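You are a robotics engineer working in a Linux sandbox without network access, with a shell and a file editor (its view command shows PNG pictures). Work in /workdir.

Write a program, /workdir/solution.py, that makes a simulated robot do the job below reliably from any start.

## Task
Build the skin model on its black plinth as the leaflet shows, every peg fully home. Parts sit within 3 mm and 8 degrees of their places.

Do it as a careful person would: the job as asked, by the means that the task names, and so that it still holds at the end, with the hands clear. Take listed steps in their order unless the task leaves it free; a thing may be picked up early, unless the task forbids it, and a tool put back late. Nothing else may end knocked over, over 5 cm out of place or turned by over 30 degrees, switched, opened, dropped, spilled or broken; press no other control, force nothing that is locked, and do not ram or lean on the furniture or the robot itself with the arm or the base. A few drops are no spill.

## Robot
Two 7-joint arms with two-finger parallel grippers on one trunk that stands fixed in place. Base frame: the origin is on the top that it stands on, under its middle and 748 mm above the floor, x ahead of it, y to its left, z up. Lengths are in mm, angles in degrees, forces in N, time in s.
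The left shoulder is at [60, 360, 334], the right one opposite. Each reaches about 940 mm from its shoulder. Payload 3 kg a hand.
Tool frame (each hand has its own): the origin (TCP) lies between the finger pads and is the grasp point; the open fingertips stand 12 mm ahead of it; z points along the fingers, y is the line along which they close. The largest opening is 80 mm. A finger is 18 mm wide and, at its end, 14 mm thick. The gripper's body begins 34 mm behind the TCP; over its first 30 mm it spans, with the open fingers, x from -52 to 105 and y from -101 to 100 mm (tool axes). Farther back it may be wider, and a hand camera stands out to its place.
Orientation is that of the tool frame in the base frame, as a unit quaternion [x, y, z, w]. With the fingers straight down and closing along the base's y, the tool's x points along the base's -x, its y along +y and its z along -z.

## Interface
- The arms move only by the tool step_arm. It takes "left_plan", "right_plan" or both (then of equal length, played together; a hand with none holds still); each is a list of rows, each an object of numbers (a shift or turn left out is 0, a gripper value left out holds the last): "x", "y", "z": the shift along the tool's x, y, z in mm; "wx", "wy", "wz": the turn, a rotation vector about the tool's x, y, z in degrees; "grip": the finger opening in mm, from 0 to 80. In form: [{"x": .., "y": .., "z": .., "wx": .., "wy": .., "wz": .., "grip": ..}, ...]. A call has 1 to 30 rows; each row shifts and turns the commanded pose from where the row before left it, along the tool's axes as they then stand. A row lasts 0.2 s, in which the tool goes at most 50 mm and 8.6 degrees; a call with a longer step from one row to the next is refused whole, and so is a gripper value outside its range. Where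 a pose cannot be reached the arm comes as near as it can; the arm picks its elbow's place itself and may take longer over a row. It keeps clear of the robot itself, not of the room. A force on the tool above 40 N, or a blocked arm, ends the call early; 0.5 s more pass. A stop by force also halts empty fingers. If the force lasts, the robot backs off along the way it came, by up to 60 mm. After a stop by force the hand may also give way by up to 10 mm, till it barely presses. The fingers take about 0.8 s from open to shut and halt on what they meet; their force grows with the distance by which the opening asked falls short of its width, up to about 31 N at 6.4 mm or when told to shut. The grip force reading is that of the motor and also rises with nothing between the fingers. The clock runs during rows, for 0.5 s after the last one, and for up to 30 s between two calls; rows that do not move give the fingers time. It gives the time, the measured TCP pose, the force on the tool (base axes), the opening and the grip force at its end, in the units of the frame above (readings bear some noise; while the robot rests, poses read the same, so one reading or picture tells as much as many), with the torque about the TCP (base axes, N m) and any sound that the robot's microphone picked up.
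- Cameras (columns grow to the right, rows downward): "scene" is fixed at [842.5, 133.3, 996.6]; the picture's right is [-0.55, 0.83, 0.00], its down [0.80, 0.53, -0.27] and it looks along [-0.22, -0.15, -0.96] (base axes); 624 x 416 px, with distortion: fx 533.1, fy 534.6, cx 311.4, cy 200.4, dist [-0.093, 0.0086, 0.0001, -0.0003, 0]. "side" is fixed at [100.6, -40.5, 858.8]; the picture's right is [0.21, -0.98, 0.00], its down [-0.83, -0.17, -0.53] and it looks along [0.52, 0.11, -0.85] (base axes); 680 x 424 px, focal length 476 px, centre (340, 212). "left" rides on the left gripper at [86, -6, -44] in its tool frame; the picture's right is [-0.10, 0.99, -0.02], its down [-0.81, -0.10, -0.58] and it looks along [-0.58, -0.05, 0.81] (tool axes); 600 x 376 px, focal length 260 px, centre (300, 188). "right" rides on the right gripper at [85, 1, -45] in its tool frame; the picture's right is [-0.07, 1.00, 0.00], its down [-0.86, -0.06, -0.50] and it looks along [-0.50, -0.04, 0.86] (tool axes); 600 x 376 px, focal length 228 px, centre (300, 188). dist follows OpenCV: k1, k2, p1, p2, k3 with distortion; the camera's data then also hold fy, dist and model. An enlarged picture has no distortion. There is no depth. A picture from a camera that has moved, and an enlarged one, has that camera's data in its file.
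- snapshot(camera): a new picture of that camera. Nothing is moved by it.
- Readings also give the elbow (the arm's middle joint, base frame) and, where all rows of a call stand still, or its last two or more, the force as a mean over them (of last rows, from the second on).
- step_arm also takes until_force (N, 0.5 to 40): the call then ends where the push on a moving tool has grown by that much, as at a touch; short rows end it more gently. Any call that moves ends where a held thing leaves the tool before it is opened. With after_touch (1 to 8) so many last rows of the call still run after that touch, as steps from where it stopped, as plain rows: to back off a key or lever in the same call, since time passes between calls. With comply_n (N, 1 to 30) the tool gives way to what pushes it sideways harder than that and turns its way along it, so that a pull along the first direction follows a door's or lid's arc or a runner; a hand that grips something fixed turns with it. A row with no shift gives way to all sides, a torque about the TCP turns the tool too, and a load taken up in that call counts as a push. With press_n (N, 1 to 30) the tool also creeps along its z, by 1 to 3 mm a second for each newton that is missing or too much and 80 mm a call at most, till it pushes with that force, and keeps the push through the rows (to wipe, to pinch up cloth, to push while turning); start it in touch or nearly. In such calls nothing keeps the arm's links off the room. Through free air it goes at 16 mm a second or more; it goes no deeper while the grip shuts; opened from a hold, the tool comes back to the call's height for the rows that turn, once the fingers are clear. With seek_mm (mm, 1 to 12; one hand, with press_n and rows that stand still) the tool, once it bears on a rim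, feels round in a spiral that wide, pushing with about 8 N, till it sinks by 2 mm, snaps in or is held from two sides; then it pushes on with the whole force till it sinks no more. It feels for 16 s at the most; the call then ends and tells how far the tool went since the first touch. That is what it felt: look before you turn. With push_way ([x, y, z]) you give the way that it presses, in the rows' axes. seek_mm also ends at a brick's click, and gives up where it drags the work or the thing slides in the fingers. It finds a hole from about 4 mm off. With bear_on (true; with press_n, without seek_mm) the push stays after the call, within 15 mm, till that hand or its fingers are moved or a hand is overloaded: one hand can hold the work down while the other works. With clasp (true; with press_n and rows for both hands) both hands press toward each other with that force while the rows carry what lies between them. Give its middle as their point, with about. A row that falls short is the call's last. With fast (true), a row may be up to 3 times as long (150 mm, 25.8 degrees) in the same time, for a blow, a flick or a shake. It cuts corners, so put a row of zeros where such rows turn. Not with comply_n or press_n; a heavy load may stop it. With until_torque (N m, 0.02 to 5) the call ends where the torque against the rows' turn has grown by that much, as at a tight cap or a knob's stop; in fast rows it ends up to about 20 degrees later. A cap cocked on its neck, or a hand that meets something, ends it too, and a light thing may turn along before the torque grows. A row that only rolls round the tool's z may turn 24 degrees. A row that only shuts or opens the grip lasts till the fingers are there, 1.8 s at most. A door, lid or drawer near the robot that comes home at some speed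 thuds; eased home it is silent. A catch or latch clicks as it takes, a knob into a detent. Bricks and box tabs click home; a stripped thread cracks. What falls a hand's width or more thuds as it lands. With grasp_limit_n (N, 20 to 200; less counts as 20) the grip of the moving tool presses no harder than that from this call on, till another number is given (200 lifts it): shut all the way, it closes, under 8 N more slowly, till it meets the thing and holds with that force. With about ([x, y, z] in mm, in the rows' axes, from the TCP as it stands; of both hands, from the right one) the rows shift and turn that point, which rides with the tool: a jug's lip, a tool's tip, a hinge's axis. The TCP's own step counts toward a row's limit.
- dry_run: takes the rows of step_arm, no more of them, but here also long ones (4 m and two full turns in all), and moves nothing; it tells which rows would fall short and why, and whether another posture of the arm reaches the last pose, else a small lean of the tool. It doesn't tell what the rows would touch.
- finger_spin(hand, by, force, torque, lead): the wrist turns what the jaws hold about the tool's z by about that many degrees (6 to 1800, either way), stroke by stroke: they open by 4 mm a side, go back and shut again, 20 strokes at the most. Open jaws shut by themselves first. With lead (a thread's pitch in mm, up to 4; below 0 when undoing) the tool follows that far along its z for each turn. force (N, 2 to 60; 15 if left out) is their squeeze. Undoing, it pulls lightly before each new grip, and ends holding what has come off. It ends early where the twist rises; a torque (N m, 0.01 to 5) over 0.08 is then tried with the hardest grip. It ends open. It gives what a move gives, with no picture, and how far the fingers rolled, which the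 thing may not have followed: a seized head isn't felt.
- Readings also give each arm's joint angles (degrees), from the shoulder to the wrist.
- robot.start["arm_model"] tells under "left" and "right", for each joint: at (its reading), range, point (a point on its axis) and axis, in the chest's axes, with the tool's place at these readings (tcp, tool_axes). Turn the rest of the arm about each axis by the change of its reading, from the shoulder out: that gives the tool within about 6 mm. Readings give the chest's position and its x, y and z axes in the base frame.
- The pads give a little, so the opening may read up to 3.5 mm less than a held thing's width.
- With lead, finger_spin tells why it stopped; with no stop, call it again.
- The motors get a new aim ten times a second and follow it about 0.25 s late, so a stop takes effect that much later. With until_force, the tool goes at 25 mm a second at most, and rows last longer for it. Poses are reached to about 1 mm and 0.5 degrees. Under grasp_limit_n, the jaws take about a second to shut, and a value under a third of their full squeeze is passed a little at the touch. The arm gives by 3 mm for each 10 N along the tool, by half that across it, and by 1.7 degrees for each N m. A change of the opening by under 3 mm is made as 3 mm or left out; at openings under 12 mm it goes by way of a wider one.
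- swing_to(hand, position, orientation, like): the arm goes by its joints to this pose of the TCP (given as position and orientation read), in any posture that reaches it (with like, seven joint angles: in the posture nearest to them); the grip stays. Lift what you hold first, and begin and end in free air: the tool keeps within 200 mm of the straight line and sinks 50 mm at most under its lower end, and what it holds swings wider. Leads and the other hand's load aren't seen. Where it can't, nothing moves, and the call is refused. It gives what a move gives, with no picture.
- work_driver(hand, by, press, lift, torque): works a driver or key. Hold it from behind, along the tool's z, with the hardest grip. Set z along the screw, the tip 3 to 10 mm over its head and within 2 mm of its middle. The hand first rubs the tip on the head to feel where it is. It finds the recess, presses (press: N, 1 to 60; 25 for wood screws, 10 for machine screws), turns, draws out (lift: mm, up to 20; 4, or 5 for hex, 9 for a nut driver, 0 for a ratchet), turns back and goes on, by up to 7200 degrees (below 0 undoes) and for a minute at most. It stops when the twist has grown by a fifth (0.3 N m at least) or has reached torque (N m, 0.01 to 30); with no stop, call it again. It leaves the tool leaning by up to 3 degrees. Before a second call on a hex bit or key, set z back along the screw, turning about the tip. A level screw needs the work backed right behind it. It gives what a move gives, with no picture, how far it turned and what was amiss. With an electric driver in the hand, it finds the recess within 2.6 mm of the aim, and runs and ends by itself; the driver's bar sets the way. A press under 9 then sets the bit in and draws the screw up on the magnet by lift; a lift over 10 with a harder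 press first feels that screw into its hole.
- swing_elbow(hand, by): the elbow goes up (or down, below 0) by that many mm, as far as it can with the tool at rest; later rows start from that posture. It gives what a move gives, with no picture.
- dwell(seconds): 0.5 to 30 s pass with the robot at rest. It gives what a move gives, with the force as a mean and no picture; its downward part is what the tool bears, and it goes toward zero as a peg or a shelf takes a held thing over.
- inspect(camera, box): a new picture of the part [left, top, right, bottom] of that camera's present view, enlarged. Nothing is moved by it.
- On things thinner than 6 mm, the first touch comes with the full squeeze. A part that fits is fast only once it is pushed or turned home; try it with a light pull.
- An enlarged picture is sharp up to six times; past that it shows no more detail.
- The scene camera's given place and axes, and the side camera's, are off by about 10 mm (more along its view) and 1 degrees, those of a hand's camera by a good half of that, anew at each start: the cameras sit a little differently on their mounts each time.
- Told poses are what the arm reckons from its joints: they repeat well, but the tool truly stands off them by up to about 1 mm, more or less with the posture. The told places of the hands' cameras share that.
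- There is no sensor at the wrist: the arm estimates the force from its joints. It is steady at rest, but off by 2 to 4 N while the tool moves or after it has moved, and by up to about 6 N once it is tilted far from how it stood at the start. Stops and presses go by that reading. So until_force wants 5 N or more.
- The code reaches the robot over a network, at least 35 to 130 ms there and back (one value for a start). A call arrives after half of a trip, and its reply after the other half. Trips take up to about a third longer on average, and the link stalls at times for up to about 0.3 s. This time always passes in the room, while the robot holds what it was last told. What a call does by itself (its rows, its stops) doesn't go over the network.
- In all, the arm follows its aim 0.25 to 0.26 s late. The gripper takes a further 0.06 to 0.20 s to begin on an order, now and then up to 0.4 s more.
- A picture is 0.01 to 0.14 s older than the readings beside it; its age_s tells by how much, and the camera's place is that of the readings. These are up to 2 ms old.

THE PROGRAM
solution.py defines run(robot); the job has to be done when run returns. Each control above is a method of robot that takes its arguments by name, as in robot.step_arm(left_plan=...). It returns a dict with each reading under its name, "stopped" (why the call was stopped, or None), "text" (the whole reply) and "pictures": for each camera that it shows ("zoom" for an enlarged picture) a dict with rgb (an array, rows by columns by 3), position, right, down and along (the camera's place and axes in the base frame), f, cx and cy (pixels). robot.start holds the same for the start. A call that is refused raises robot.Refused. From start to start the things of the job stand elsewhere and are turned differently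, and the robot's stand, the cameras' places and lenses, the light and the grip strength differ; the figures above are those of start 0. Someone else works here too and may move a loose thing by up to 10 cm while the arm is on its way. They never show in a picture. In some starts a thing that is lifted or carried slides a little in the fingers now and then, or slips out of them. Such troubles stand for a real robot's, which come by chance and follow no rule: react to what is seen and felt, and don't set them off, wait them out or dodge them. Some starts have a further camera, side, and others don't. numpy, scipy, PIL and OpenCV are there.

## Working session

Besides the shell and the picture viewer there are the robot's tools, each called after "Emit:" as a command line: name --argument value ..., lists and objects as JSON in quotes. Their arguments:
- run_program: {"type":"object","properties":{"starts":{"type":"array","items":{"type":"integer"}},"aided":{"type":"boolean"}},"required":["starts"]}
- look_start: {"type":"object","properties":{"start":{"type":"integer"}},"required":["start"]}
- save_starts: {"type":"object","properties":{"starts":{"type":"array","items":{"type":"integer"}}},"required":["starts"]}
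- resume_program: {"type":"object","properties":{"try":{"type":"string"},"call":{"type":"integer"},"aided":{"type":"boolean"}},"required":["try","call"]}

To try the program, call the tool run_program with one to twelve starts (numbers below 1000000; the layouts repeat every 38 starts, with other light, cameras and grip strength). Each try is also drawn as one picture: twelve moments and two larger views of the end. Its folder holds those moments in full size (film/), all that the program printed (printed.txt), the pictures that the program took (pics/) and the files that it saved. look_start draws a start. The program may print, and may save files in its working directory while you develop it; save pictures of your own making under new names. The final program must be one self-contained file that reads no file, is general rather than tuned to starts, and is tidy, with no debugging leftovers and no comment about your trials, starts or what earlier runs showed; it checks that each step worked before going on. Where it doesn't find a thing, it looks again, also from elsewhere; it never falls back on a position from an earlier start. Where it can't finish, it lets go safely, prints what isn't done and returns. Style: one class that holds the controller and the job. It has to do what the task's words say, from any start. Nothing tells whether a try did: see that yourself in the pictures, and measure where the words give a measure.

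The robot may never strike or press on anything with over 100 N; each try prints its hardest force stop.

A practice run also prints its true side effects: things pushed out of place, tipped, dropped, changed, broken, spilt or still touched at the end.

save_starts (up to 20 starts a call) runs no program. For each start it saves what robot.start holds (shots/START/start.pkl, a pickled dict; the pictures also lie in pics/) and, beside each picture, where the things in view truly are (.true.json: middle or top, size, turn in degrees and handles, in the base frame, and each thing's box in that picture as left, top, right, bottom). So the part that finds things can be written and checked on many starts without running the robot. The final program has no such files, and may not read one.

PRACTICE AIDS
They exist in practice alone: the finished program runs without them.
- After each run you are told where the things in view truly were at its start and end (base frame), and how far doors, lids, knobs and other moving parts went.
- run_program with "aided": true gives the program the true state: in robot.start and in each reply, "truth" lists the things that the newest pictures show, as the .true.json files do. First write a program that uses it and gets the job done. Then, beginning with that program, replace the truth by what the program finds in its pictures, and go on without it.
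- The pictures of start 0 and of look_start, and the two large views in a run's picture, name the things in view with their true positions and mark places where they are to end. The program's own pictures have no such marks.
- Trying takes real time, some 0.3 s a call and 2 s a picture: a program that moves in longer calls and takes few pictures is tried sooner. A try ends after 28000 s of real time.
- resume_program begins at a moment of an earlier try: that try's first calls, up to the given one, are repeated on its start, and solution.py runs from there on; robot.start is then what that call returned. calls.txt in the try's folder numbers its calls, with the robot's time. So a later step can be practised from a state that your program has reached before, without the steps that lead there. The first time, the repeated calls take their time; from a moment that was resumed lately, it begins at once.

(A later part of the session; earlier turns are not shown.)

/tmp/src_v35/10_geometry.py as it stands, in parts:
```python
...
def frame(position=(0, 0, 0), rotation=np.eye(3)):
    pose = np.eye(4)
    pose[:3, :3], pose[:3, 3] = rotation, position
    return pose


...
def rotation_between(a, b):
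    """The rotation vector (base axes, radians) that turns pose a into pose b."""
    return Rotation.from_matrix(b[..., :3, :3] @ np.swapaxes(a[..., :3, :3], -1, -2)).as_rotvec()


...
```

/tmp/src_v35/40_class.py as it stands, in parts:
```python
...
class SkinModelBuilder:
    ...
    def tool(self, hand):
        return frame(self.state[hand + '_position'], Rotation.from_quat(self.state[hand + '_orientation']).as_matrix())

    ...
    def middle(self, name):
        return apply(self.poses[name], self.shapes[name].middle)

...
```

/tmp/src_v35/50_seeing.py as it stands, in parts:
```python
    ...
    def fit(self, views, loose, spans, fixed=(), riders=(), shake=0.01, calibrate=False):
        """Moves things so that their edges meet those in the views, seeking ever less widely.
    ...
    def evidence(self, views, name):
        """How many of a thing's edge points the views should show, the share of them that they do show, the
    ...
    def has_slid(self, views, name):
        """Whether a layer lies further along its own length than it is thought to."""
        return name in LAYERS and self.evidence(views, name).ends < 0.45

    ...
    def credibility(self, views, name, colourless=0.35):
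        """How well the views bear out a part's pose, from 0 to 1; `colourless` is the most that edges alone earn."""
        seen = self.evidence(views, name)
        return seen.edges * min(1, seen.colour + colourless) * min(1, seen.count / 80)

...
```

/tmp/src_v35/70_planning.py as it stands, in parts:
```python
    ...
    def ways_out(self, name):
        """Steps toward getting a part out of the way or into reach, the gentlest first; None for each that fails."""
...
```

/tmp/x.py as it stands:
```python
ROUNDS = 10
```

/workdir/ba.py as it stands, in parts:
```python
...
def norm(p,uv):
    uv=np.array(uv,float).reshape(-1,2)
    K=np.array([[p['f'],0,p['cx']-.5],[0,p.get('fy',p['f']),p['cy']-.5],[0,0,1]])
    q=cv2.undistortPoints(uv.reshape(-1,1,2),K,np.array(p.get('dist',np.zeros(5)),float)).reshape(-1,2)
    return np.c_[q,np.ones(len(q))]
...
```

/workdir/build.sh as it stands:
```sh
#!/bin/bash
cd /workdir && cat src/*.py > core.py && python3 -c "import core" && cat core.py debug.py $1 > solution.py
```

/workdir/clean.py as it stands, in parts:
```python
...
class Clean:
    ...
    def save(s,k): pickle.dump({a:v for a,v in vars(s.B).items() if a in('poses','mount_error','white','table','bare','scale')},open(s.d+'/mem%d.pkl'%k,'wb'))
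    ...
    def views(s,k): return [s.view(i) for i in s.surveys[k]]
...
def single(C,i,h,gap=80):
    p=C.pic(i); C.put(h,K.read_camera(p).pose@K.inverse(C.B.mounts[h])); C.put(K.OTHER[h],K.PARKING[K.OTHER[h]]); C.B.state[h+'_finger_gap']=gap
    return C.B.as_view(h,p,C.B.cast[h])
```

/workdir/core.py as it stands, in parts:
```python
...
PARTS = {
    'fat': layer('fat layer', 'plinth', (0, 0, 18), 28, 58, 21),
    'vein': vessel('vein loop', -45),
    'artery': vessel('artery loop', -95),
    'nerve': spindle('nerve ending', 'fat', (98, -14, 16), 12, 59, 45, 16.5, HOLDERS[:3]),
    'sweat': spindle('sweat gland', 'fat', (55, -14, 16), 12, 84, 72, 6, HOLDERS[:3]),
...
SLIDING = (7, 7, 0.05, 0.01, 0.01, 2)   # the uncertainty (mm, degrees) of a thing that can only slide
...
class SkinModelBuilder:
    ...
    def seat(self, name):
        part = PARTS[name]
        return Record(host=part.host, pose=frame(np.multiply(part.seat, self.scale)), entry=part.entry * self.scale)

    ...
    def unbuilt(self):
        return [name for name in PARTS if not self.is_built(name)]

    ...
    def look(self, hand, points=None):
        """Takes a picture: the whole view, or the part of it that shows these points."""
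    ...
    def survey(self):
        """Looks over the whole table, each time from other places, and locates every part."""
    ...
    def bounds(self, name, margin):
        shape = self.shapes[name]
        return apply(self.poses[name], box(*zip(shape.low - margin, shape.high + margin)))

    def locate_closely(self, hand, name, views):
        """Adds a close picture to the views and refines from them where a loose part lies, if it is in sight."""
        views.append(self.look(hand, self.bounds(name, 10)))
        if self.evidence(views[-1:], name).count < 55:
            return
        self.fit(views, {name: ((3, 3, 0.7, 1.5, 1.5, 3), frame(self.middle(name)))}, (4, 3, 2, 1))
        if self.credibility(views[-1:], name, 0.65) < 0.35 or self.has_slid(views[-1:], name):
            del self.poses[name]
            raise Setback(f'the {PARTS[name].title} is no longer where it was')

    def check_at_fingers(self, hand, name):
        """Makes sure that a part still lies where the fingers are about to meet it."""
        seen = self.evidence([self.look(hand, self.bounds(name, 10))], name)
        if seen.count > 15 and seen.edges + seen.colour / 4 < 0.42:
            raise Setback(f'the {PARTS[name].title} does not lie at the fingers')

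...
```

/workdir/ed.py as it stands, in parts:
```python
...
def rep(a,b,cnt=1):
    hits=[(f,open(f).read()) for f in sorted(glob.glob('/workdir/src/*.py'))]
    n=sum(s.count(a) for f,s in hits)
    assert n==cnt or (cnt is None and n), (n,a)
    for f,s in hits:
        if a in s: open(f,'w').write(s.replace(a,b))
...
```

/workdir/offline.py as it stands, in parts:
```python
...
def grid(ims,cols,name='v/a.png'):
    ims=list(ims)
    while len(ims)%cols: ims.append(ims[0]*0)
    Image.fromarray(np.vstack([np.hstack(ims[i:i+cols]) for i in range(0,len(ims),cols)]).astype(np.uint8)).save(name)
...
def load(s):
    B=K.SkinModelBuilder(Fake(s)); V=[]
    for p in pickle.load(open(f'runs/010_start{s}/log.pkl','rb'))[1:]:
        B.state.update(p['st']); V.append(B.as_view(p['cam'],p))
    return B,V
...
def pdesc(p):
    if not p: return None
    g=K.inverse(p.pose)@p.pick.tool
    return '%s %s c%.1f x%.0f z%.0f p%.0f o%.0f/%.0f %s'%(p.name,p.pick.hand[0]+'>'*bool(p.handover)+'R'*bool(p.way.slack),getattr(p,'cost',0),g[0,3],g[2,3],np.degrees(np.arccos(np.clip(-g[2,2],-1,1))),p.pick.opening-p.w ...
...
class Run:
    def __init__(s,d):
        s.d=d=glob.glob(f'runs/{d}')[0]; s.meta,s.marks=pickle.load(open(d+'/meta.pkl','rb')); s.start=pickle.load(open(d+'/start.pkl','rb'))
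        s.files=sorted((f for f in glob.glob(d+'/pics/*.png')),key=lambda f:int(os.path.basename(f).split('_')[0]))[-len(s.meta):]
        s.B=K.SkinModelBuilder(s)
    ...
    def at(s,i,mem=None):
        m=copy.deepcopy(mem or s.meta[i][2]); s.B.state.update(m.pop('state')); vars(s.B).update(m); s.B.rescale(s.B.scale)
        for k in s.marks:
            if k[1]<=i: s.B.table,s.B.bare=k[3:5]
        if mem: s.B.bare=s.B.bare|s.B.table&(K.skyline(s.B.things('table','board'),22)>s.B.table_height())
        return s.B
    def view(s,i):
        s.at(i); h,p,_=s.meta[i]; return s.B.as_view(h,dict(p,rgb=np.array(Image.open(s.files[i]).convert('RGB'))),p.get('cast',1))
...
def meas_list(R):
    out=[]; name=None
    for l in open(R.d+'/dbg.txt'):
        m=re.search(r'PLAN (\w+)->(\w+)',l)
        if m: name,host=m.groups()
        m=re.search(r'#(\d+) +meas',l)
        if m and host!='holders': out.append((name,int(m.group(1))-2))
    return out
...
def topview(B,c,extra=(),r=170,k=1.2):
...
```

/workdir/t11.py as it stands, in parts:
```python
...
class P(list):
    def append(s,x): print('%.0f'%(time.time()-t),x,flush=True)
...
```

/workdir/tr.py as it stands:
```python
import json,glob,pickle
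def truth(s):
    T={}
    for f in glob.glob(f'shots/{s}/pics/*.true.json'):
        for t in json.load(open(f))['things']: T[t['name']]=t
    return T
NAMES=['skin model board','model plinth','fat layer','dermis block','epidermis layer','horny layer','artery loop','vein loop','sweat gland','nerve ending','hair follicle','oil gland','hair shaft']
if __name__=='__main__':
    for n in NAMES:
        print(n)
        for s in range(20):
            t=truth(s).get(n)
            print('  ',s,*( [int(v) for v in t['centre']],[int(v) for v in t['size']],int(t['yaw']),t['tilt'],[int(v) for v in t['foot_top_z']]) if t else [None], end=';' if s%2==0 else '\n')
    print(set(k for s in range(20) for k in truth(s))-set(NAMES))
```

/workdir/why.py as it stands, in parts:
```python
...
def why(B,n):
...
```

```bash
cd /workdir; cat > t16.py <<'E'
from offline import *
D=lambda a,b:np.r_[(b-a)[:3,3],np.degrees(K.rotation_between(a,b))]
part=int(sys.argv[1]); rng=np.random.default_rng(1); out=[]
runs=[d[5:] for d in sorted(glob.glob('runs/0*')) if os.path.exists(d+'/meta.pkl') and (d>'runs/027' or d[5:] in('022_start56','022_start88','020_start26'))]
def sc(B,v,n):
    e=B.evidence([v],n); return e.edges+e.colour/4 if e.count>15 else np.nan
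def tol(B,v,n):
    v=copy.copy(v); B.fit([v],{},(2.5,1.5,1),[n],shake=.6); return sc(B,v,n)
for d in runs[part::2]:
    R=Run(d); L=open(R.d+'/dbg.txt').read().split('\n')
    for k,l in enumerate(L):
        m=re.search(r'#(\d+) PLAN (\w+)->',l)
        if not m: continue
        i,n=int(m.group(1)),m.group(2); end=None
        for x in L[k+1:]:
            if 'grasp' in x or 'SETBACK' in x: end=x; break
        if not end: continue
        j=int(re.search(r'#(\d+)',end).group(1)); r=dict(d=d,i=i,n=n,bad='SETBACK' in end,steps=j-i)
        if j-i<1: continue
        try:
            V=[R.view(q) for q in (i,i+2,i+3) if q<j]; B=R.at(i); S=((3,3,.7,1.5,1.5,3))
            B.fit(V[:1],{n:(S,K.frame(B.middle(n)))},(4,3,2,1)); r['far']=B.credibility(V[:1],n,.65); r['farslid']=B.has_slid(V[:1],n)
            if len(V)>1:
                B.fit(V[:2],{n:(S,K.frame(B.middle(n)))},(4,3,2,1)); r['old']=B.credibility(V[1:2],n,.65); p=B.poses[n]; m0=B.middle(n)
                if len(V)>2: r['fo']=sc(B,V[2],n)
                B.fit(V[1:2],{n:(np.multiply(K.SLIDING,.3),K.frame(B.middle(n)))},(3,2,1)); r['new']=B.credibility(V[1:2],n,.65); r['sh']=np.linalg.norm(B.middle(n)-m0); r['slid']=B.has_slid(V[1:2],n)
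                if len(V)>2:
                    r['fn']=sc(B,V[2],n); r['ft']=tol(B,V[2],n); p=B.poses[n]
                    for s in (1.5,2.5,6,15,40):
                        a=rng.uniform(0,7); B.poses[n]=K.frame((s*np.cos(a),s*np.sin(a),0))@p; r['o%g'%s]=sc(B,V[2],n); r['t%g'%s]=tol(B,V[2],n)
        except Exception as e: print(d,i,repr(e)); continue
        out.append(r)
pickle.dump(out,open(f'/tmp/t16_{part}.pkl','wb'))
E
export OMP_NUM_THREADS=1 OPENBLAS_NUM_THREADS=1; time (python3 t16.py 0 & python3 t16.py 1; wait)
cat > a.py <<'E'
import pickle,numpy as np
np.set_printoptions(precision=2,suppress=True,linewidth=200)
O=sum((pickle.load(open(f'/tmp/t16_{p}.pkl','rb')) for p in(0,1)),[]); G=[r for r in O if not r['bad'] and 'ft' in r]; print(len(G))
for k in('far','old','new','sh','fo','fn','ft'): print(k,np.nanpercentile([r[k] for r in G],(0,1,5,25,50,95,99,100)))
for s in(1.5,2.5,6,15,40): print(s,[round(np.mean([r[t+'%g'%s]<.42 for r in G]),2) for t in 'ot'],[round(np.mean([r['t%g'%s]<th for r in G]),2) for th in(.46,.5,.55)])
for r in O:
    if r['bad']: print({k:round(float(v),2) if isinstance(v,float) else v for k,v in r.items() if k[0] not in 'tb' and not k[1:2].isdigit()})
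E
python3 a.py | sed 's/np\.//g; s/'"'"'//g'
```

```text
341
far [0.37 0.62 0.67 0.78 0.86 0.97 0.98 0.99]
old [0.45 0.66 0.74 0.8  0.87 0.96 0.97 0.99]
new [0.47 0.66 0.75 0.81 0.88 0.96 0.97 0.98]
sh [0.01 0.02 0.03 0.09 0.14 0.45 0.73 1.14]
fo [0.52 0.64 0.82 0.96 1.04 1.18 1.2  1.21]
fn [0.53 0.64 0.86 0.97 1.06 1.18 1.2  1.2 ]
ft [0.55 0.8  0.94 1.02 1.11 1.2  1.21 1.22]
1.5 [float64(0.29), float64(0.0)] [float64(0.0), float64(0.0), float64(0.0)]
2.5 [float64(0.33), float64(0.0)] [float64(0.01), float64(0.02), float64(0.03)]
6 [float64(0.55), float64(0.33)] [float64(0.42), float64(0.53), float64(0.62)]
15 [float64(0.81), float64(0.72)] [float64(0.79), float64(0.84), float64(0.88)]
40 [float64(0.9), float64(0.83)] [float64(0.87), float64(0.89), float64(0.91)]
{d: 020_start26, i: 183, n: horny, steps: 3, far: 0.84, farslid: False_, old: 0.19, new: 0.21, sh: 0.81, slid: True_}
{d: 022_start88, i: 16, n: epidermis, steps: 3, far: 0.92, farslid: False_, old: 0.82, new: 0.9, sh: 0.86, slid: False_}
{d: 022_start88, i: 40, n: horny, steps: 3, far: 0.87, farslid: False_, old: 0.01, new: 0.01, sh: 0.07, slid: True_}
{d: 027_start34, i: 100, n: oil, steps: 1, far: 0.35, farslid: False}
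{d: 028_start37, i: 62, n: nerve, steps: 4, far: 0.75, farslid: False, old: 0.78, fo: 0.37, new: 0.83, sh: 0.24, slid: False, fn: 0.34, ft: 0.37}
{d: 029_start51, i: 21, n: horny, steps: 3, far: 0.97, farslid: False_, old: 0.06, new: 0.08, sh: 1.29, slid: True_}
{d: 029_start59, i: 148, n: horny, steps: 3, far: 0.91, farslid: False_, old: 0.03, new: 0.03, sh: 0.36, slid: True_}
real	0m57.381s
user	1m48.724s
sys	0m1.013s
```

```bash
cd /workdir; grep -c PUSH runs/0[23]*/dbg.txt | grep -v ":0" | sed 's/runs.//; s/.dbg.txt//' | tr '\n' ' '; echo; grep -A2 PUSH runs/0[23]*/dbg.txt | grep SETBACK | cut -c1-140; cat > a.py <<'E'
import pickle,numpy as np
O=sum((pickle.load(open(f'/tmp/t16_{p}.pkl','rb')) for p in(0,1)),[]); G=[r for r in O if not r['bad'] and 'ft' in r]
for r in G:
    if min(r['far'],r['new'])<.6 or r['ft']<.8: print(r['d'],r['i'],r['n'],[round(float(r[k]),2) for k in('far','old','new','fo','fn','ft')])
E
python3 a.py; awk '$1>=39 && $1<=245 {printf "%s:%s ", $1, substr($4,1,4)}' runs/035_start100000/calls.txt | sed -E 's/[0-9]+:swin [0-9]+:snap /S /g'
```

```text
020_start25:1 020_start26:1 020_start45:4 021_start60:3 021_start63:1 021_start76:4 022_start101:1 022_start114:1 022_start56:1 022_start98:2 023_start98:5 027_start28:4 028_start66:3 032_start8008:2 033_start23456:2 033_start8008:4 
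runs/022_start56/dbg.txt- 712   97 #18 SETBACK the fat layer does not lie at the fingers
runs/023_start98/dbg.txt-2391  992 #66 SETBACK the left hand met something on its way [594.  61. 140.] [ 400. -540.  330.]
runs/023_start98/dbg.txt-10611 2327 #343 SETBACK the left hand met something on its way [590.  61. 140.] [ 400. -540.  330.]
runs/023_start98/dbg.txt-14909 3109 #508 SETBACK the vein loop is no longer where it was
runs/023_start98/dbg.txt-22629 4515 #802 SETBACK the vein loop does not lie at the fingers
027_start34 117 oil [0.37, 0.45, 0.47, 0.52, 0.53, 0.55]
028_start70 78 nerve [0.75, 0.68, 0.71, 0.69, 0.75, 0.8]
022_start56 51 vein [0.89, 0.79, 0.83, 0.53, 0.6, 0.7]
028_start37 82 nerve [0.69, 0.79, 0.79, 0.63, 0.63, 0.66]
028_start67 138 oil [0.62, 0.63, 0.6, 0.87, 0.9, 0.92]
033_start9009 98 oil [0.52, 0.69, 0.69, 0.91, 0.91, 0.97]
39:snap 40:swin S 43:step 44:step 45:step 46:step 47:step 48:step 49:step 50:step 51:step 52:insp 53:step 54:step 55:step 56:step 57:step 58:step 59:step 60:swin 61:step S S S S S S S S 78:swin S S S S S S S S 95:swin S 98:step 99:step 100:step 101:step 102:step 103:insp 104:step 105:step 106:step 107:step 108:step 109:step 110:swin 111:step S S S S S S S S 128:swin S S S S S S S S 145:swin 146:swin 147:insp 148:snap 149:step 150:step 151:step 152:insp 153:step 154:step 155:step 156:step 157:step 158:step 159:step 160:insp 161:step 162:dry_ 163:step 164:step 165:swin 166:step 167:insp 168:insp 169:step 170:insp 171:insp 172:step 173:step 174:step 175:step 176:step 177:step 178:step 179:insp 180:insp 181:step 182:step 183:insp 184:insp 185:step 186:swin 187:step S 190:step 191:step 192:step 193:step 194:step 195:step 196:step 197:step 198:step 199:insp 200:step 201:step 202:step 203:step 204:step 205:step 206:swin 207:step S S S S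 S S S S 224:swin S S S S S S S S 241:swin 242:swin 243:insp 244:snap 245:step 
```

```bash
cd /workdir; cat ed.py; cat > a.py <<'E'
from ed import *
rep("""        self.fit(views, {name: ((3, 3, 0.7, 1.5, 1.5, 3), frame(self.middle(name)))}, (4, 3, 2, 1))
""","""        axes = frame(self.middle(name))
        self.fit(views, {name: ((3, 3, 0.7, 1.5, 1.5, 3), axes)}, (4, 3, 2, 1))
        self.fit(views[-1:], {name: (np.multiply(SLIDING, 0.3), axes)}, (3, 2, 1))      # the closest has the last word
""")
rep("""        seen = self.evidence([self.look(hand, self.bounds(name, 10))], name)
        if seen.count > 15 and seen.edges + seen.colour / 4 < 0.42:
""","""        views = [self.look(hand, self.bounds(name, 10))]
        self.fit(views, {}, (2.5, 1.5, 1), [name], shake=0.6)
        seen = self.evidence(views, name)
        if seen.count > 15 and seen.edges + seen.colour / 4 < 0.46:
""")
E
python3 a.py; ./build.sh /tmp/x.py; awk 'length>120' core.py; cat > a.py <<'E'
from clean import *
C=Clean('035_start100000'); B=C.load(27); print({h:D(K.UPRIGHT,m) for h,m in B.mount_error.items()}); p0=B.poses['horny']
for a in (1611,1567,1489,1445,757,835):
    B.poses['horny']=p0; views=[]
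    for i,g in((a,80),(a+5,44)):
        if i not in C.files: break
        v=single(C,i,'left',g); B.look=lambda *x:v; B.locate_closely('left','horny',views); print(i,B.middle('horny'),round(B.credibility([v],'horny',.65),2))
E
python3 a.py
```

```text
import glob
def rep(a,b,cnt=1):
    hits=[(f,open(f).read()) for f in sorted(glob.glob('/workdir/src/*.py'))]
    n=sum(s.count(a) for f,s in hits)
    assert n==cnt or (cnt is None and n), (n,a)
    for f,s in hits:
        if a in s: open(f,'w').write(s.replace(a,b))
def sub(a,b,new):
    "replace from marker a up to marker b (None: end of file)"
    hits=[(f,open(f).read()) for f in sorted(glob.glob('/workdir/src/*.py'))]; hits=[(f,s) for f,s in hits if a in s]
    assert len(hits)==1 and hits[0][1].count(a)==1,(len(hits),a)
    f,s=hits[0]; i=s.index(a); j=s.index(b,i+1) if b else len(s); open(f,'w').write(s[:i]+new+s[j:])
{'left': array([ 2.7, -0.1, -1. , -0.1, -0.6, -0.1]), 'right': array([ 4.5,  4.1,  6.2,  0.9,  0.1, -0.2])}
1611 [312.52 319.95   3.35] 0.96
1616 [310.81 319.64   3.28] 0.93
1567 [312.17 320.45   3.33] 0.96
1572 [310.75 320.07   3.17] 0.92
1489 [312.25 319.85   3.36] 0.96
1494 [310.83 319.72   3.3 ] 0.94
1445 [312.52 320.12   3.31] 0.96
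1450 [310.75 319.76   3.21] 0.94
757 [312.37 320.06   3.33] 0.96
762 [310.88 319.87   3.23] 0.94
835 [312.41 320.1    3.34] 0.96
840 [310.79 319.55   3.23] 0.94
```

```bash
cd /workdir; cp core.py solution.py; cp -r src /tmp/src_v36; md5sum solution.py; pgrep -fa python | head
```

```text
7982ea3394451284fee367c4a075bb81  solution.py
```

Emit:
run_program --starts '[100000,111111,222222,333333,444444]'

```text
start 100000: the program ran to its end; ended at 1577 s after 835 calls; force stops 0; side effects: none; picture: runs/037_start100000/film.png
truly, at the start (base frame, mm): fat layer middle [601.0, -267.0, 20.0], turned 142.0 degrees; dermis block middle [527.0, -152.0, 37.0], turned -19.0 degrees; epidermis layer middle [404.0, 45.0, 15.0], turned 93.0 degrees; horny layer middle [332.0, 119.0, 4.0], turned -83.0 degrees; artery loop middle [622.0, 170.0, 38.0], turned 29.0 degrees; vein loop middle [603.0, 401.0, 30.0], turned 147.0 degrees; sweat gland middle [650.0, 234.0, 37.0], turned 166.0 degrees; nerve ending middle [525.0, 240.0, 32.0], turned -73.0 degrees; hair follicle middle [329.0, 330.0, 34.0], turned 108.0 degrees; oil gland middle [525.0, 358.0, 11.0], turned -63.0 degrees; hair shaft middle [405.0, 238.0, 51.0], turned 95.0 degrees; model plinth middle [545.0, 57.0, 16.0], turned 95.0 degrees; skin model board middle [507.0, 54.0, 17.0], turned 95.0 degrees; red lead middle [360.0, 561.0, -1.0]; skin model leaflet middle [206.0, -48.0, 129.0], turned 95.0 degrees
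truly, at the end (base frame, mm): fat layer middle [545.0, 57.0, 38.0], turned 95.0 degrees; dermis block middle [531.0, 56.0, 81.0], turned 95.0 degrees; epidermis layer middle [531.0, 57.0, 117.0], turned 95.0 degrees; horny layer middle [534.0, 18.0, 129.0], turned 94.0 degrees; artery loop middle [566.0, -32.0, 71.0], turned 94.0 degrees; vein loop middle [563.0, 15.0, 71.0], turned 95.0 degrees; sweat gland middle [554.0, 111.0, 77.0], turned 162.0 degrees; nerve ending middle [551.0, 152.0, 65.0], turned -91.0 degrees; hair follicle middle [558.0, 67.0, 74.0], turned 150.0 degrees; oil gland middle [558.0, 67.0, 89.0], turned -118.0 degrees; hair shaft middle [559.0, 67.0, 128.0], turned 56.0 degrees; black plug middle [363.0, -560.0, 3.0], turned -55.0 degrees; red lead middle [360.0, 561.0, -1.0]; yellow lead middle [420.0, -497.0, -1.0]; black plug middle [328.0, -566.0, 3.0], turned -15.0 degrees; yellow plug middle [444.0, -619.0, 3.0], turned -144.0 degrees
Looking again, as there is no room to fit the horny layer.
Looking again, as there is no room to fit the horny layer.
Looking again, as there is no room to fit the horny layer.
The skin model is built.

start 111111: the program ran to its end; ended at 889 s after 617 calls; force stops 0; side effects: none; picture: runs/037_start111111/film.png
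truly, at the start (base frame, mm): fat layer middle [460.0, -253.0, 20.0], turned 109.0 degrees; dermis block middle [460.0, -101.0, 37.0], turned -31.0 degrees; epidermis layer middle [330.0, 123.0, 16.0], turned -86.0 degrees; horny layer middle [393.0, 165.0, 13.0], turned -95.0 degrees; artery loop middle [498.0, 302.0, 38.0], turned 155.0 degrees; vein loop middle [596.0, 356.0, 38.0], turned 85.0 degrees; sweat gland middle [582.0, 299.0, 44.0], turned 139.0 degrees; nerve ending middle [572.0, 8.0, 32.0], turned -1.0 degrees; hair follicle middle [438.0, 466.0, 34.0], turned -128.0 degrees; oil gland middle [362.0, 465.0, 4.0], turned -71.0 degrees; hair shaft middle [369.0, 289.0, 49.0], turned -19.0 degrees; model plinth middle [503.0, 88.0, 17.0], turned 90.0 degrees; skin model board middle [466.0, 88.0, 18.0], turned 90.0 degrees; red lead middle [365.0, 606.0, 1.0]; blue lead middle [285.0, 606.0, 1.0]; red plug middle [387.0, 712.0, 5.0], turned -53.0 degrees
truly, at the end (base frame, mm): fat layer middle [503.0, 88.0, 38.0], turned 90.0 degrees; dermis block middle [489.0, 88.0, 79.0], turned 90.0 degrees; epidermis layer middle [490.0, 88.0, 114.0], turned 90.0 degrees; horny layer middle [489.0, 51.0, 126.0], turned 90.0 degrees; artery loop middle [516.0, 0.0, 69.0], turned 90.0 degrees; vein loop middle [516.0, 47.0, 69.0], turned 90.0 degrees; sweat gland middle [517.0, 138.0, 76.0], turned 114.0 degrees; nerve ending middle [517.0, 179.0, 64.0], turned 15.0 degrees; hair follicle middle [517.0, 95.0, 73.0], turned 157.0 degrees; oil gland middle [517.0, 95.0, 88.0], turned 122.0 degrees; hair shaft middle [517.0, 95.0, 125.0], turned -76.0 degrees; yellow plug middle [386.0, -578.0, 5.0], turned -110.0 degrees; yellow plug middle [381.0, -502.0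, 4.0], turned 108.0 degrees; black lead middle [359.0, -481.0, 4.0]; red lead middle [365.0, 606.0, 1.0]; black plug middle [495.0, -537.0, 4.0], turned 87.0 degrees
Looking again, as the oil gland is no longer where it was.
The skin model is built.

start 222222: the program ran to its end; ended at 897 s after 624 calls; force stops 0; side effects: none; picture: runs/037_start222222/film.png
truly, at the start (base frame, mm): fat layer middle [610.0, -397.0, 15.0], turned 83.0 degrees; dermis block middle [534.0, -212.0, 33.0], turned 5.0 degrees; epidermis layer middle [438.0, -22.0, 12.0], turned -98.0 degrees; horny layer middle [496.0, -40.0, 8.0], turned -89.0 degrees; artery loop middle [662.0, 185.0, 35.0], turned -42.0 degrees; vein loop middle [470.0, 247.0, 35.0], turned -3.0 degrees; sweat gland middle [526.0, 151.0, 43.0], turned -83.0 degrees; nerve ending middle [482.0, 182.0, 29.0], turned -118.0 degrees; hair follicle middle [579.0, 265.0, 38.0], turned -118.0 degrees; oil gland middle [662.0, 289.0, 7.0], turned -91.0 degrees; hair shaft middle [425.0, 174.0, 47.0], turned 168.0 degrees; model plinth middle [580.0, -24.0, 13.0], turned 91.0 degrees; skin model board middle [540.0, -25.0, 14.0], turned 91.0 degrees; skin model leaflet middle [243.0, 27.0, 125.0], turned 100.0 degrees; red lead middle [429.0, 530.0, -5.0]; blue lead middle [325.0, 518.0, -5.0]
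truly, at the end (base frame, mm): fat layer middle [580.0, -25.0, 35.0], turned 91.0 degrees; dermis block middle [565.0, -24.0, 78.0], turned 91.0 degrees; epidermis layer middle [565.0, -24.0, 116.0], turned 91.0 degrees; horny layer middle [566.0, -63.0, 128.0], turned 92.0 degrees; artery loop middle [595.0, -117.0, 68.0], turned -89.0 degrees; vein loop middle [594.0, -68.0, 68.0], turned -88.0 degrees; sweat gland middle [592.0, 30.0, 74.0], turned -74.0 degrees; nerve ending middle [591.0, 71.0, 62.0], turned -151.0 degrees; hair follicle middle [594.0, -17.0, 71.0], turned -174.0 degrees; oil gland middle [593.0, -17.0, 87.0], turned -146.0 degrees; hair shaft middle [594.0, -17.0, 127.0], turned -158.0 degrees; red lead middle [429.0, 530.0, -5.0]; black lead middle [332.0, -560.0, -5.0]; black plug middle [405.0, -626.0, -1.0], turned 22.0 degrees; blue plug middle [362.0, 622.0, -1.0], turned -170.0 degrees; blue lead middle [325.0, 518.0, -5.0]
Looking again, as the fat layer is no longer where it was.
The skin model is built.

start 333333: the program ran to its end; ended at 879 s after 616 calls; force stops 0; side effects: none; picture: runs/037_start333333/film.png
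truly, at the start (base frame, mm): fat layer middle [518.0, -321.0, 18.0], turned 13.0 degrees; dermis block middle [512.0, -178.0, 33.0], turned 157.0 degrees; epidermis layer middle [362.0, -36.0, 12.0], turned -87.0 degrees; horny layer middle [450.0, 7.0, 9.0], turned -110.0 degrees; artery loop middle [636.0, 240.0, 35.0], turned 37.0 degrees; vein loop middle [647.0, 159.0, 35.0], turned 55.0 degrees; sweat gland middle [408.0, 266.0, 41.0], turned 34.0 degrees; nerve ending middle [655.0, 80.0, 29.0], turned -42.0 degrees; hair follicle middle [596.0, 145.0, 38.0], turned 104.0 degrees; oil gland middle [413.0, 311.0, 7.0], turned 152.0 degrees; hair shaft middle [432.0, 193.0, 48.0], turned 86.0 degrees; model plinth middle [546.0, -10.0, 13.0], turned 86.0 degrees; skin model board middle [507.0, -7.0, 14.0], turned 86.0 degrees; red lead middle [521.0, 545.0, -5.0]; yellow lead middle [431.0, -524.0, -5.0]; red plug middle [450.0, 598.0, -1.0], turned 34.0 degrees
truly, at the end (base frame, mm): fat layer middle [546.0, -10.0, 35.0], turned 86.0 degrees; dermis block middle [532.0, -9.0, 78.0], turned 87.0 degrees; epidermis layer middle [532.0, -9.0, 115.0], turned 87.0 degrees; horny layer middle [530.0, -48.0, 127.0], turned 87.0 degrees; artery loop middle [554.0, -103.0, 68.0], turned 87.0 degrees; vein loop middle [557.0, -54.0, 68.0], turned 86.0 degrees; sweat gland middle [564.0, 43.0, 74.0], turned -25.0 degrees; nerve ending middle [566.0, 85.0, 62.0], turned -62.0 degrees; hair follicle middle [560.0, -3.0, 71.0], turned 37.0 degrees; oil gland middle [560.0, -3.0, 87.0], turned 135.0 degrees; hair shaft middle [561.0, -3.0, 126.0], turned 83.0 degrees; yellow lead middle [431.0, -524.0, -5.0]; blue plug middle [412.0, 609.0, -1.0], turned 167.0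 degrees; yellow plug middle [353.0, -608.0, -1.0], turned 147.0 degrees; red plug middle [450.0, 598.0, -1.0], turned 34.0 degrees; blue lead middle [306.0, 569.0, -5.0]
Looking again, as the hair follicle slipped out of the fingers.
The skin model is built.

start 444444: the program ran to its end; ended at 731 s after 561 calls; force stops 0; side effects: none; picture: runs/037_start444444/film.png
truly, at the start (base frame, mm): fat layer middle [511.0, -271.0, 19.0], turned 4.0 degrees; dermis block middle [479.0, -386.0, 27.0], turned -12.0 degrees; epidermis layer middle [384.0, -77.0, 12.0], turned 109.0 degrees; horny layer middle [468.0, -22.0, 10.0], turned 119.0 degrees; artery loop middle [649.0, 187.0, 36.0], turned -173.0 degrees; vein loop middle [616.0, 351.0, 28.0], turned -12.0 degrees; sweat gland middle [628.0, 281.0, 42.0], turned 111.0 degrees; nerve ending middle [682.0, 120.0, 23.0], turned 19.0 degrees; hair follicle middle [493.0, 230.0, 39.0], turned -151.0 degrees; oil gland middle [562.0, 340.0, 2.0], turned 139.0 degrees; hair shaft middle [458.0, 147.0, 47.0], turned 28.0 degrees; model plinth middle [574.0, -15.0, 15.0], turned 90.0 degrees; skin model board middle [536.0, -15.0, 16.0], turned 90.0 degrees; red lead middle [436.0, 502.0, -2.0]; blue lead middle [325.0, 470.0, -2.0]; red plug middle [429.0, 600.0, 2.0], turned 159.0 degrees
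truly, at the end (base frame, mm): fat layer middle [574.0, -15.0, 36.0], turned 90.0 degrees; dermis block middle [561.0, -15.0, 77.0], turned 90.0 degrees; epidermis layer middle [561.0, -15.0, 113.0], turned 90.0 degrees; horny layer middle [561.0, -52.0, 125.0], turned 90.0 degrees; artery loop middle [587.0, -104.0, 67.0], turned 89.0 degrees; vein loop middle [587.0, -57.0, 67.0], turned -91.0 degrees; sweat gland middle [588.0, 36.0, 74.0], turned 91.0 degrees; nerve ending middle [588.0, 76.0, 62.0], turned 14.0 degrees; hair follicle middle [588.0, -8.0, 71.0], turned -132.0 degrees; oil gland middle [588.0, -8.0, 86.0], turned 66.0 degrees; hair shaft middle [588.0, -8.0, 124.0], turned 5.0 degrees; blue plug middle [365.0, 581.0, 2.0], turned -179.0 degrees; black plug middle [391.0, -597.0, 2.0], turned -175.0 degrees; red plug middle [429.0, 600.0, 2.0], turned 159.0 degrees; red lead middle [436.0, 502.0, -2.0]; yellow plug middle [432.0, -629.0, 2.0], turned 153.0 degrees
The skin model is built.
```

```bash
cd /workdir; cat why.py | cut -c1-260; cat > a.py <<'E'
from clean import *
C=Clean('037_start100000'); print([(k,v[0],v[-1],round(C.time[v[0]])) for k,v in enumerate(C.surveys)])
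E
python3 a.py; awk '$1>=39 {printf "%s ", substr($4,1,4)}' runs/037_start100000/calls.txt | sed -E 's/swin snap /S/g; s/step /./g; s/insp /i/g; s/swin /w/g; s/snap /s/g; s/dry_ /d/g'
```

```text
from t2 import *
from collections import Counter
def why(B,n):
    others=B.without(n); C=Counter(); near=[]
    print(n,'tilt',np.degrees(np.arcsin(B.poses[n][2,:2])),'to leaflet',K.apply(K.inverse(B.poses['leaflet']),B.middle(n)))
    for w in B.grips(n,B.poses[n],True):
        for t in w.tools:
            pr={m:K.clearance([(K.PALM,t)],B.thing(m),25)-4 for m in others}
            fr={m:K.clearance(K.gripper(t,w.width+8)[1:]+K.gripper(t,w.width)[1:],B.thing(m),8)-1.2 for m in others}
            bad={'P'+m:round(v) for m,v in pr.items() if v<0}|{'F'+m:round(v,1) for m,v in fr.items() if v<0}
            if not bad or min(bad.values())>-25:
                info=[]
                for h in K.HANDS:
                    (j,),(m,)=K.postures(B.arms[h],[t]); info.append((round(m),round(B.elbow_room(h,j,B.things(n)))))
                near.append((min(bad.values(),default=0),'c%.1f w%.0f x%.0f'%(w.cost,w.width,w.grip[0,3]),t[:2,0].round(1),t[:2,2].round(1),{k:float(v) for k,v in bad.items()},info))
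    for x in sorted(near,key=lambda o:-o[0])[:14]: print(*x[1:])
if __name__=='__main__':
    why(marked(sys.argv[1]),sys.argv[2])
[(0, 8, 39, 7), (1, 42, 94, 86), (2, 97, 144, 196), (3, 147, 198, 302), (4, 633, 664, 1232), (5, 667, 698, 1308), (6, 701, 732, 1383), (7, 803, 834, 1534)]
swS.........i.......w.SSSSSSSSwSSSSSSSSwS.....i......w.SSSSSSSSwSSSSSSSSwS.........i......w.SSSSSSSSwSSSSSSSSwwis...i......i.d..w.ii.ii.....ii..ii.w.w.wis...i.......i.d..w.ii.ii.......ii..ii.w.w.wis...i....i.d..w.ii.ii..ii..ii.w.wis..i.......i.d...w.ii.ii.......ii..ii.w.wis...i.....i.d..w.ii.ii.......ii..ii.w.wis...i.......i.d..w.ii.ii.......ii..ii.w.wis...i.......i.d..w.ii.ii..ii..ii.w.wis...i.......i.d..w.ii.ii..ii..ii.w.wis...i.......i.d..w.ii.ii.......ii..iiw.wis...i....i.d...w.ii.ii...ii..ii.w.wis..i...i.d...w.ii.ii.....ii..ii.w.w.SSSSSSSSwSSSSSSSSwSSSSSSSSwSSSSSSSSwSSSSSSSSwSSSSSSSSwwis...i.......i.d......i.wis..i.......i.d..w.ii.ii.......ii..ii.w.w.SSSSSSSSwSSSSSSSSw
```

View /workdir/runs/037_start100000/film.png

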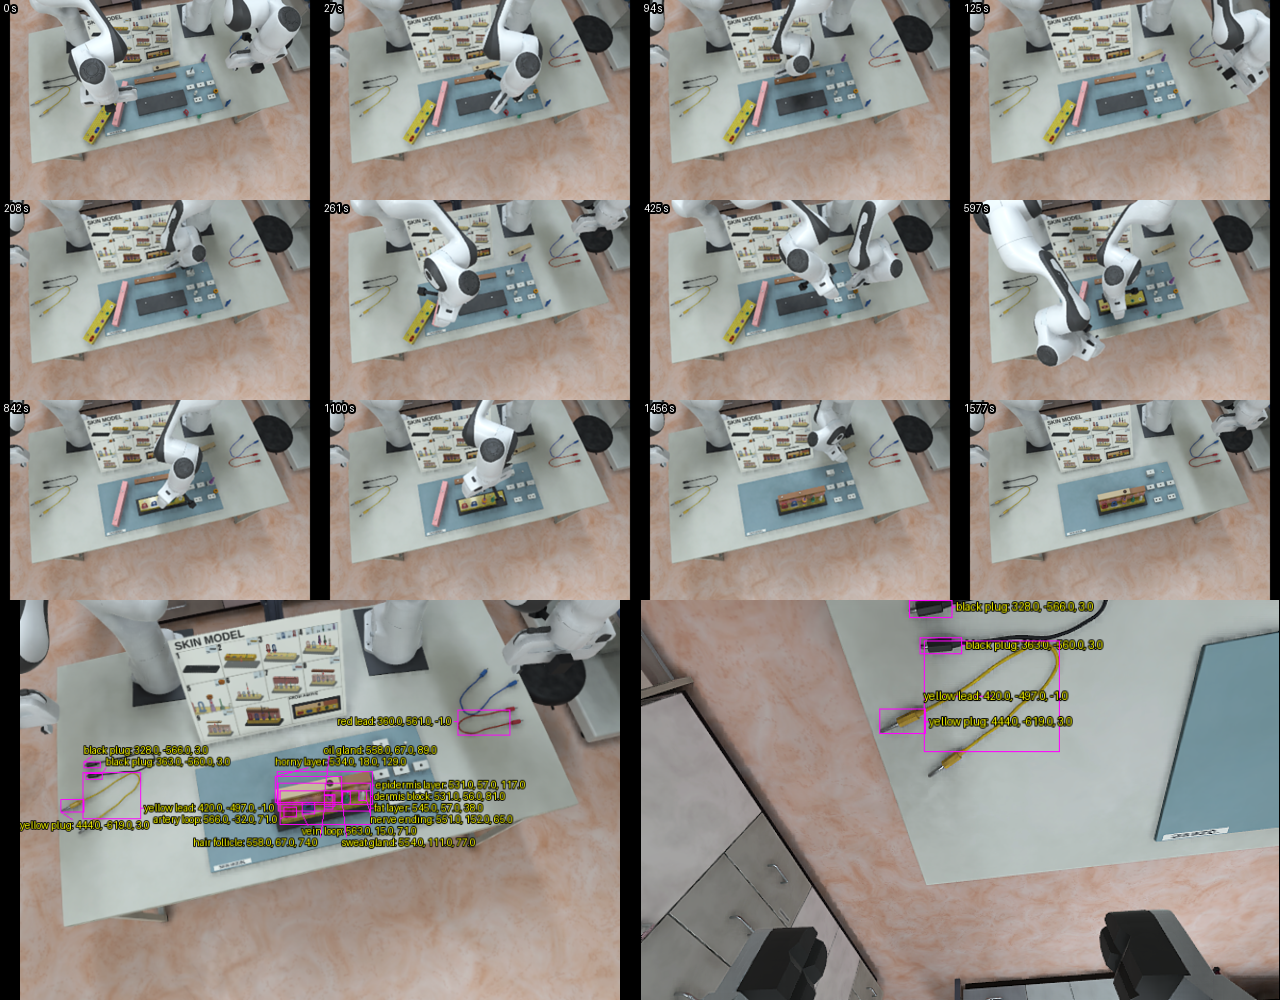

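```bash
cd /workdir; md5sum solution.py core.py; cat t2.py | cut -c1-240 | head -40; cat > a.py <<'E'
from clean import *
from why import why
C=Clean('037_start100000'); S=[[i for i in s if i-s[0]<33] for s in C.surveys]; C.surveys[0]=S[0]
B=C.survey(0); C.save(0)
for n in list(K.PARTS)[:-1]: B.poses[n]=B.poses[K.PARTS[n].host]@B.seat(n).pose
del B.poses['horny']
B=C.survey(4); C.save(4); print(B.middle('horny'),B.poses['horny'][:2,0],B.unbuilt()); why(B,'horny')
E
export OMP_NUM_THREADS=1 OPENBLAS_NUM_THREADS=1; time python3 a.py
```

```text
7982ea3394451284fee367c4a075bb81  solution.py
7982ea3394451284fee367c4a075bb81  core.py
from offline import *
import sys
def rig(B,out):
    def tr(p):
        B.poses[p.name]=B.poses[p.seat.host]@p.seat.pose
        aside=p.seat.host in('table','holders')
        if aside or getattr(p,"cost",9)>5.9: out.append(pdesc(p)+('->%s'%B.middle(p.name)[:2].round() if aside else ''))
    def dr(p):
        sh=(p.end-p.start.tool)[:3,3]; L=round(np.linalg.norm(sh)-3)
        line,m=min(((l,m) for l,m in B.shoves(p.name) if l[:3,0]@K.unit(sh)>.9999 and L in m),key=lambda o:abs((p.start.tool-o[0])[:3,3]@o[0][:3,1]))
        out.append('PUSH %s %s %s off%.0f z%.0f'%(p.name,p.start.hand[0],sh[:2].round(),np.linalg.norm(line[:3,3]-B.middle(p.name)),K.height_range(K.gripper(p.start.tool,0))[0]-K.height_range(B.thing(p.name))[0]))
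        for n in (p.name,*p.in_way): B.poses[n]=m[L]@B.poses[n]
        if p.in_way: out.append('ALONG %s'%p.in_way)
    B.transfer=tr; B.push=dr; B.survey=lambda:0
def sim(B,tag=''):
    t=time.time(); out=[]; rig(B,out)
    try: B.assemble()
    except K.Setback as e: out.append('FAIL '+str(e))
    print(tag,'%.0fs'%(time.time()-t),'; '.join(out),flush=True)
if __name__=='__main__':
    for s in sys.argv[1:]:
        if ':' in s:
            d,i=s.split(':'); R=Run(d); m=[m for m in R.marks if m[1]<=int(i)][-1]; sim(R.at(m[1],m[2]),s)
        else: sim(world(int(s)),s)
[249.58 360.82   3.61] [ 0.29 -0.96] ['horny']
horny tilt [-0.14 -0.04] to leaflet [-21.08 403.9    8.32]
c0.0 w27 x0 [-0.3  1. ] [-0.  0.] {} [(-1, 30), (7, 0)]
c0.0 w27 x0 [ 0.3 -1. ] [-0.  0.] {} [(-1, 30), (37, 0)]
c0.6 w27 x-0 [-0.3  1. ] [-0.  0.] {} [(-1, 30), (7, 0)]
c0.6 w27 x-0 [ 0.3 -1. ] [-0.  0.] {} [(-1, 30), (38, 0)]
c1.2 w27 x-17 [-0.3  1. ] [-0.  0.] {} [(-1, 30), (6, 0)]
c1.2 w27 x-17 [ 0.3 -1. ] [-0.  0.] {} [(-1, 30), (32, 0)]
c1.2 w27 x17 [-0.3  1. ] [-0.  0.] {} [(-1, 30), (7, 0)]
c1.2 w27 x17 [ 0.3 -1. ] [-0.  0.] {} [(-1, 30), (41, 0)]
c1.3 w27 x-0 [-0.3  0.9] [-0.1  0.2] {} [(4, 30), (7, 0)]
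c1.3 w27 x-0 [-0.3  0.9] [ 0.1 -0.2] {} [(1, 30), (6, 0)]
c1.3 w27 x-0 [ 0.3 -0.9] [ 0.1 -0.2] {} [(0, 30), (19, 0)]
c1.3 w27 x-0 [ 0.3 -0.9] [-0.1  0.2] {} [(4, 30), (42, 0)]
c1.8 w27 x-17 [-0.3  1. ] [-0.  0.] {} [(-1, 30), (6, 0)]
c1.8 w27 x-17 [ 0.3 -1. ] [-0.  0.] {} [(-1, 30), (32, 0)]
real	1m27.351s
user	1m31.439s
sys	0m1.955s
```

```bash
cd /workdir; cat > a.py <<'E'
from clean import *
from t2 import sim
C=Clean('037_start100000'); C.surveys=[s[-16:] if k else s[:16] for k,s in enumerate(C.surveys)]
for k in (0,1,2,3):
    B=C.load(max(k-1,0))
    if k: del B.poses['horny']; C.survey(k); C.save(k)
    P=B.poses['horny']; print(k,B.middle('horny'),np.degrees(np.arctan2(P[1,0],P[0,0])).round(),flush=True)
    t=time.time(); p=next(filter(None,B.ways_out('horny')),None)
    if p: print('   ',p.name,p.seat and pdesc(p),p.seat or ((p.end-p.start.tool)[:2,3],p.gain,p.start.cost,p.start.tool[:3,3],p.start.tool[:3,0],p.start.tool[:3,2]),round(time.time()-t),flush=True)
ims=[topview(C.load(k),(350,250),r=220,k=.8) for k in range(4)]; grid(ims,4)
E
export OMP_NUM_THREADS=1 OPENBLAS_NUM_THREADS=1; time python3 a.py
```

```text
0 [332.96 120.06   3.48] -83.0
    horny None (array([-41.12, 157.73]), np.float64(30.178652709862263), np.float64(7.92316901900873), array([357.01,  28.1 ,  16.33]), array([-0.88, -0.23,  0.42]), array([-0.41, -0.11, -0.91])) 6
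1 [282.8  272.59   3.42] -75.0
    horny None (array([-28.21,  67.33]), np.float64(16.734666829935122), np.float64(10.059622600782532), array([319.6 , 184.94,  16.13]), array([-0.84, -0.35,  0.42]), array([-0.39, -0.16, -0.91])) 15
2 [253.28 335.73   3.71] -73.0
    horny None (array([-4.31, 26.65]), np.float64(3.6697990242418665), np.float64(6.30033783972342), array([273.43, 242.93,  10.42]), array([-0.89, -0.14,  0.42]), array([-0.42, -0.07, -0.91])) 8
3 [249.37 360.79   3.14] -73.0
    follicle follicle l c2.1 x-0 z65 p25 o16/16  namespace(host='holders', pose=array([[  0.5 ,   0.87,   0.  , 288.58],
       [ -0.87,   0.5 ,   0.  ,   9.62],
       [  0.  ,   0.  ,   1.  ,   1.92],
       [  0.  ,   0.  ,   0.  ,   1.  ]]), entry=np.float64(11.543150101378334)) 13
real	1m9.431s
user	1m9.862s
sys	0m0.693s
```

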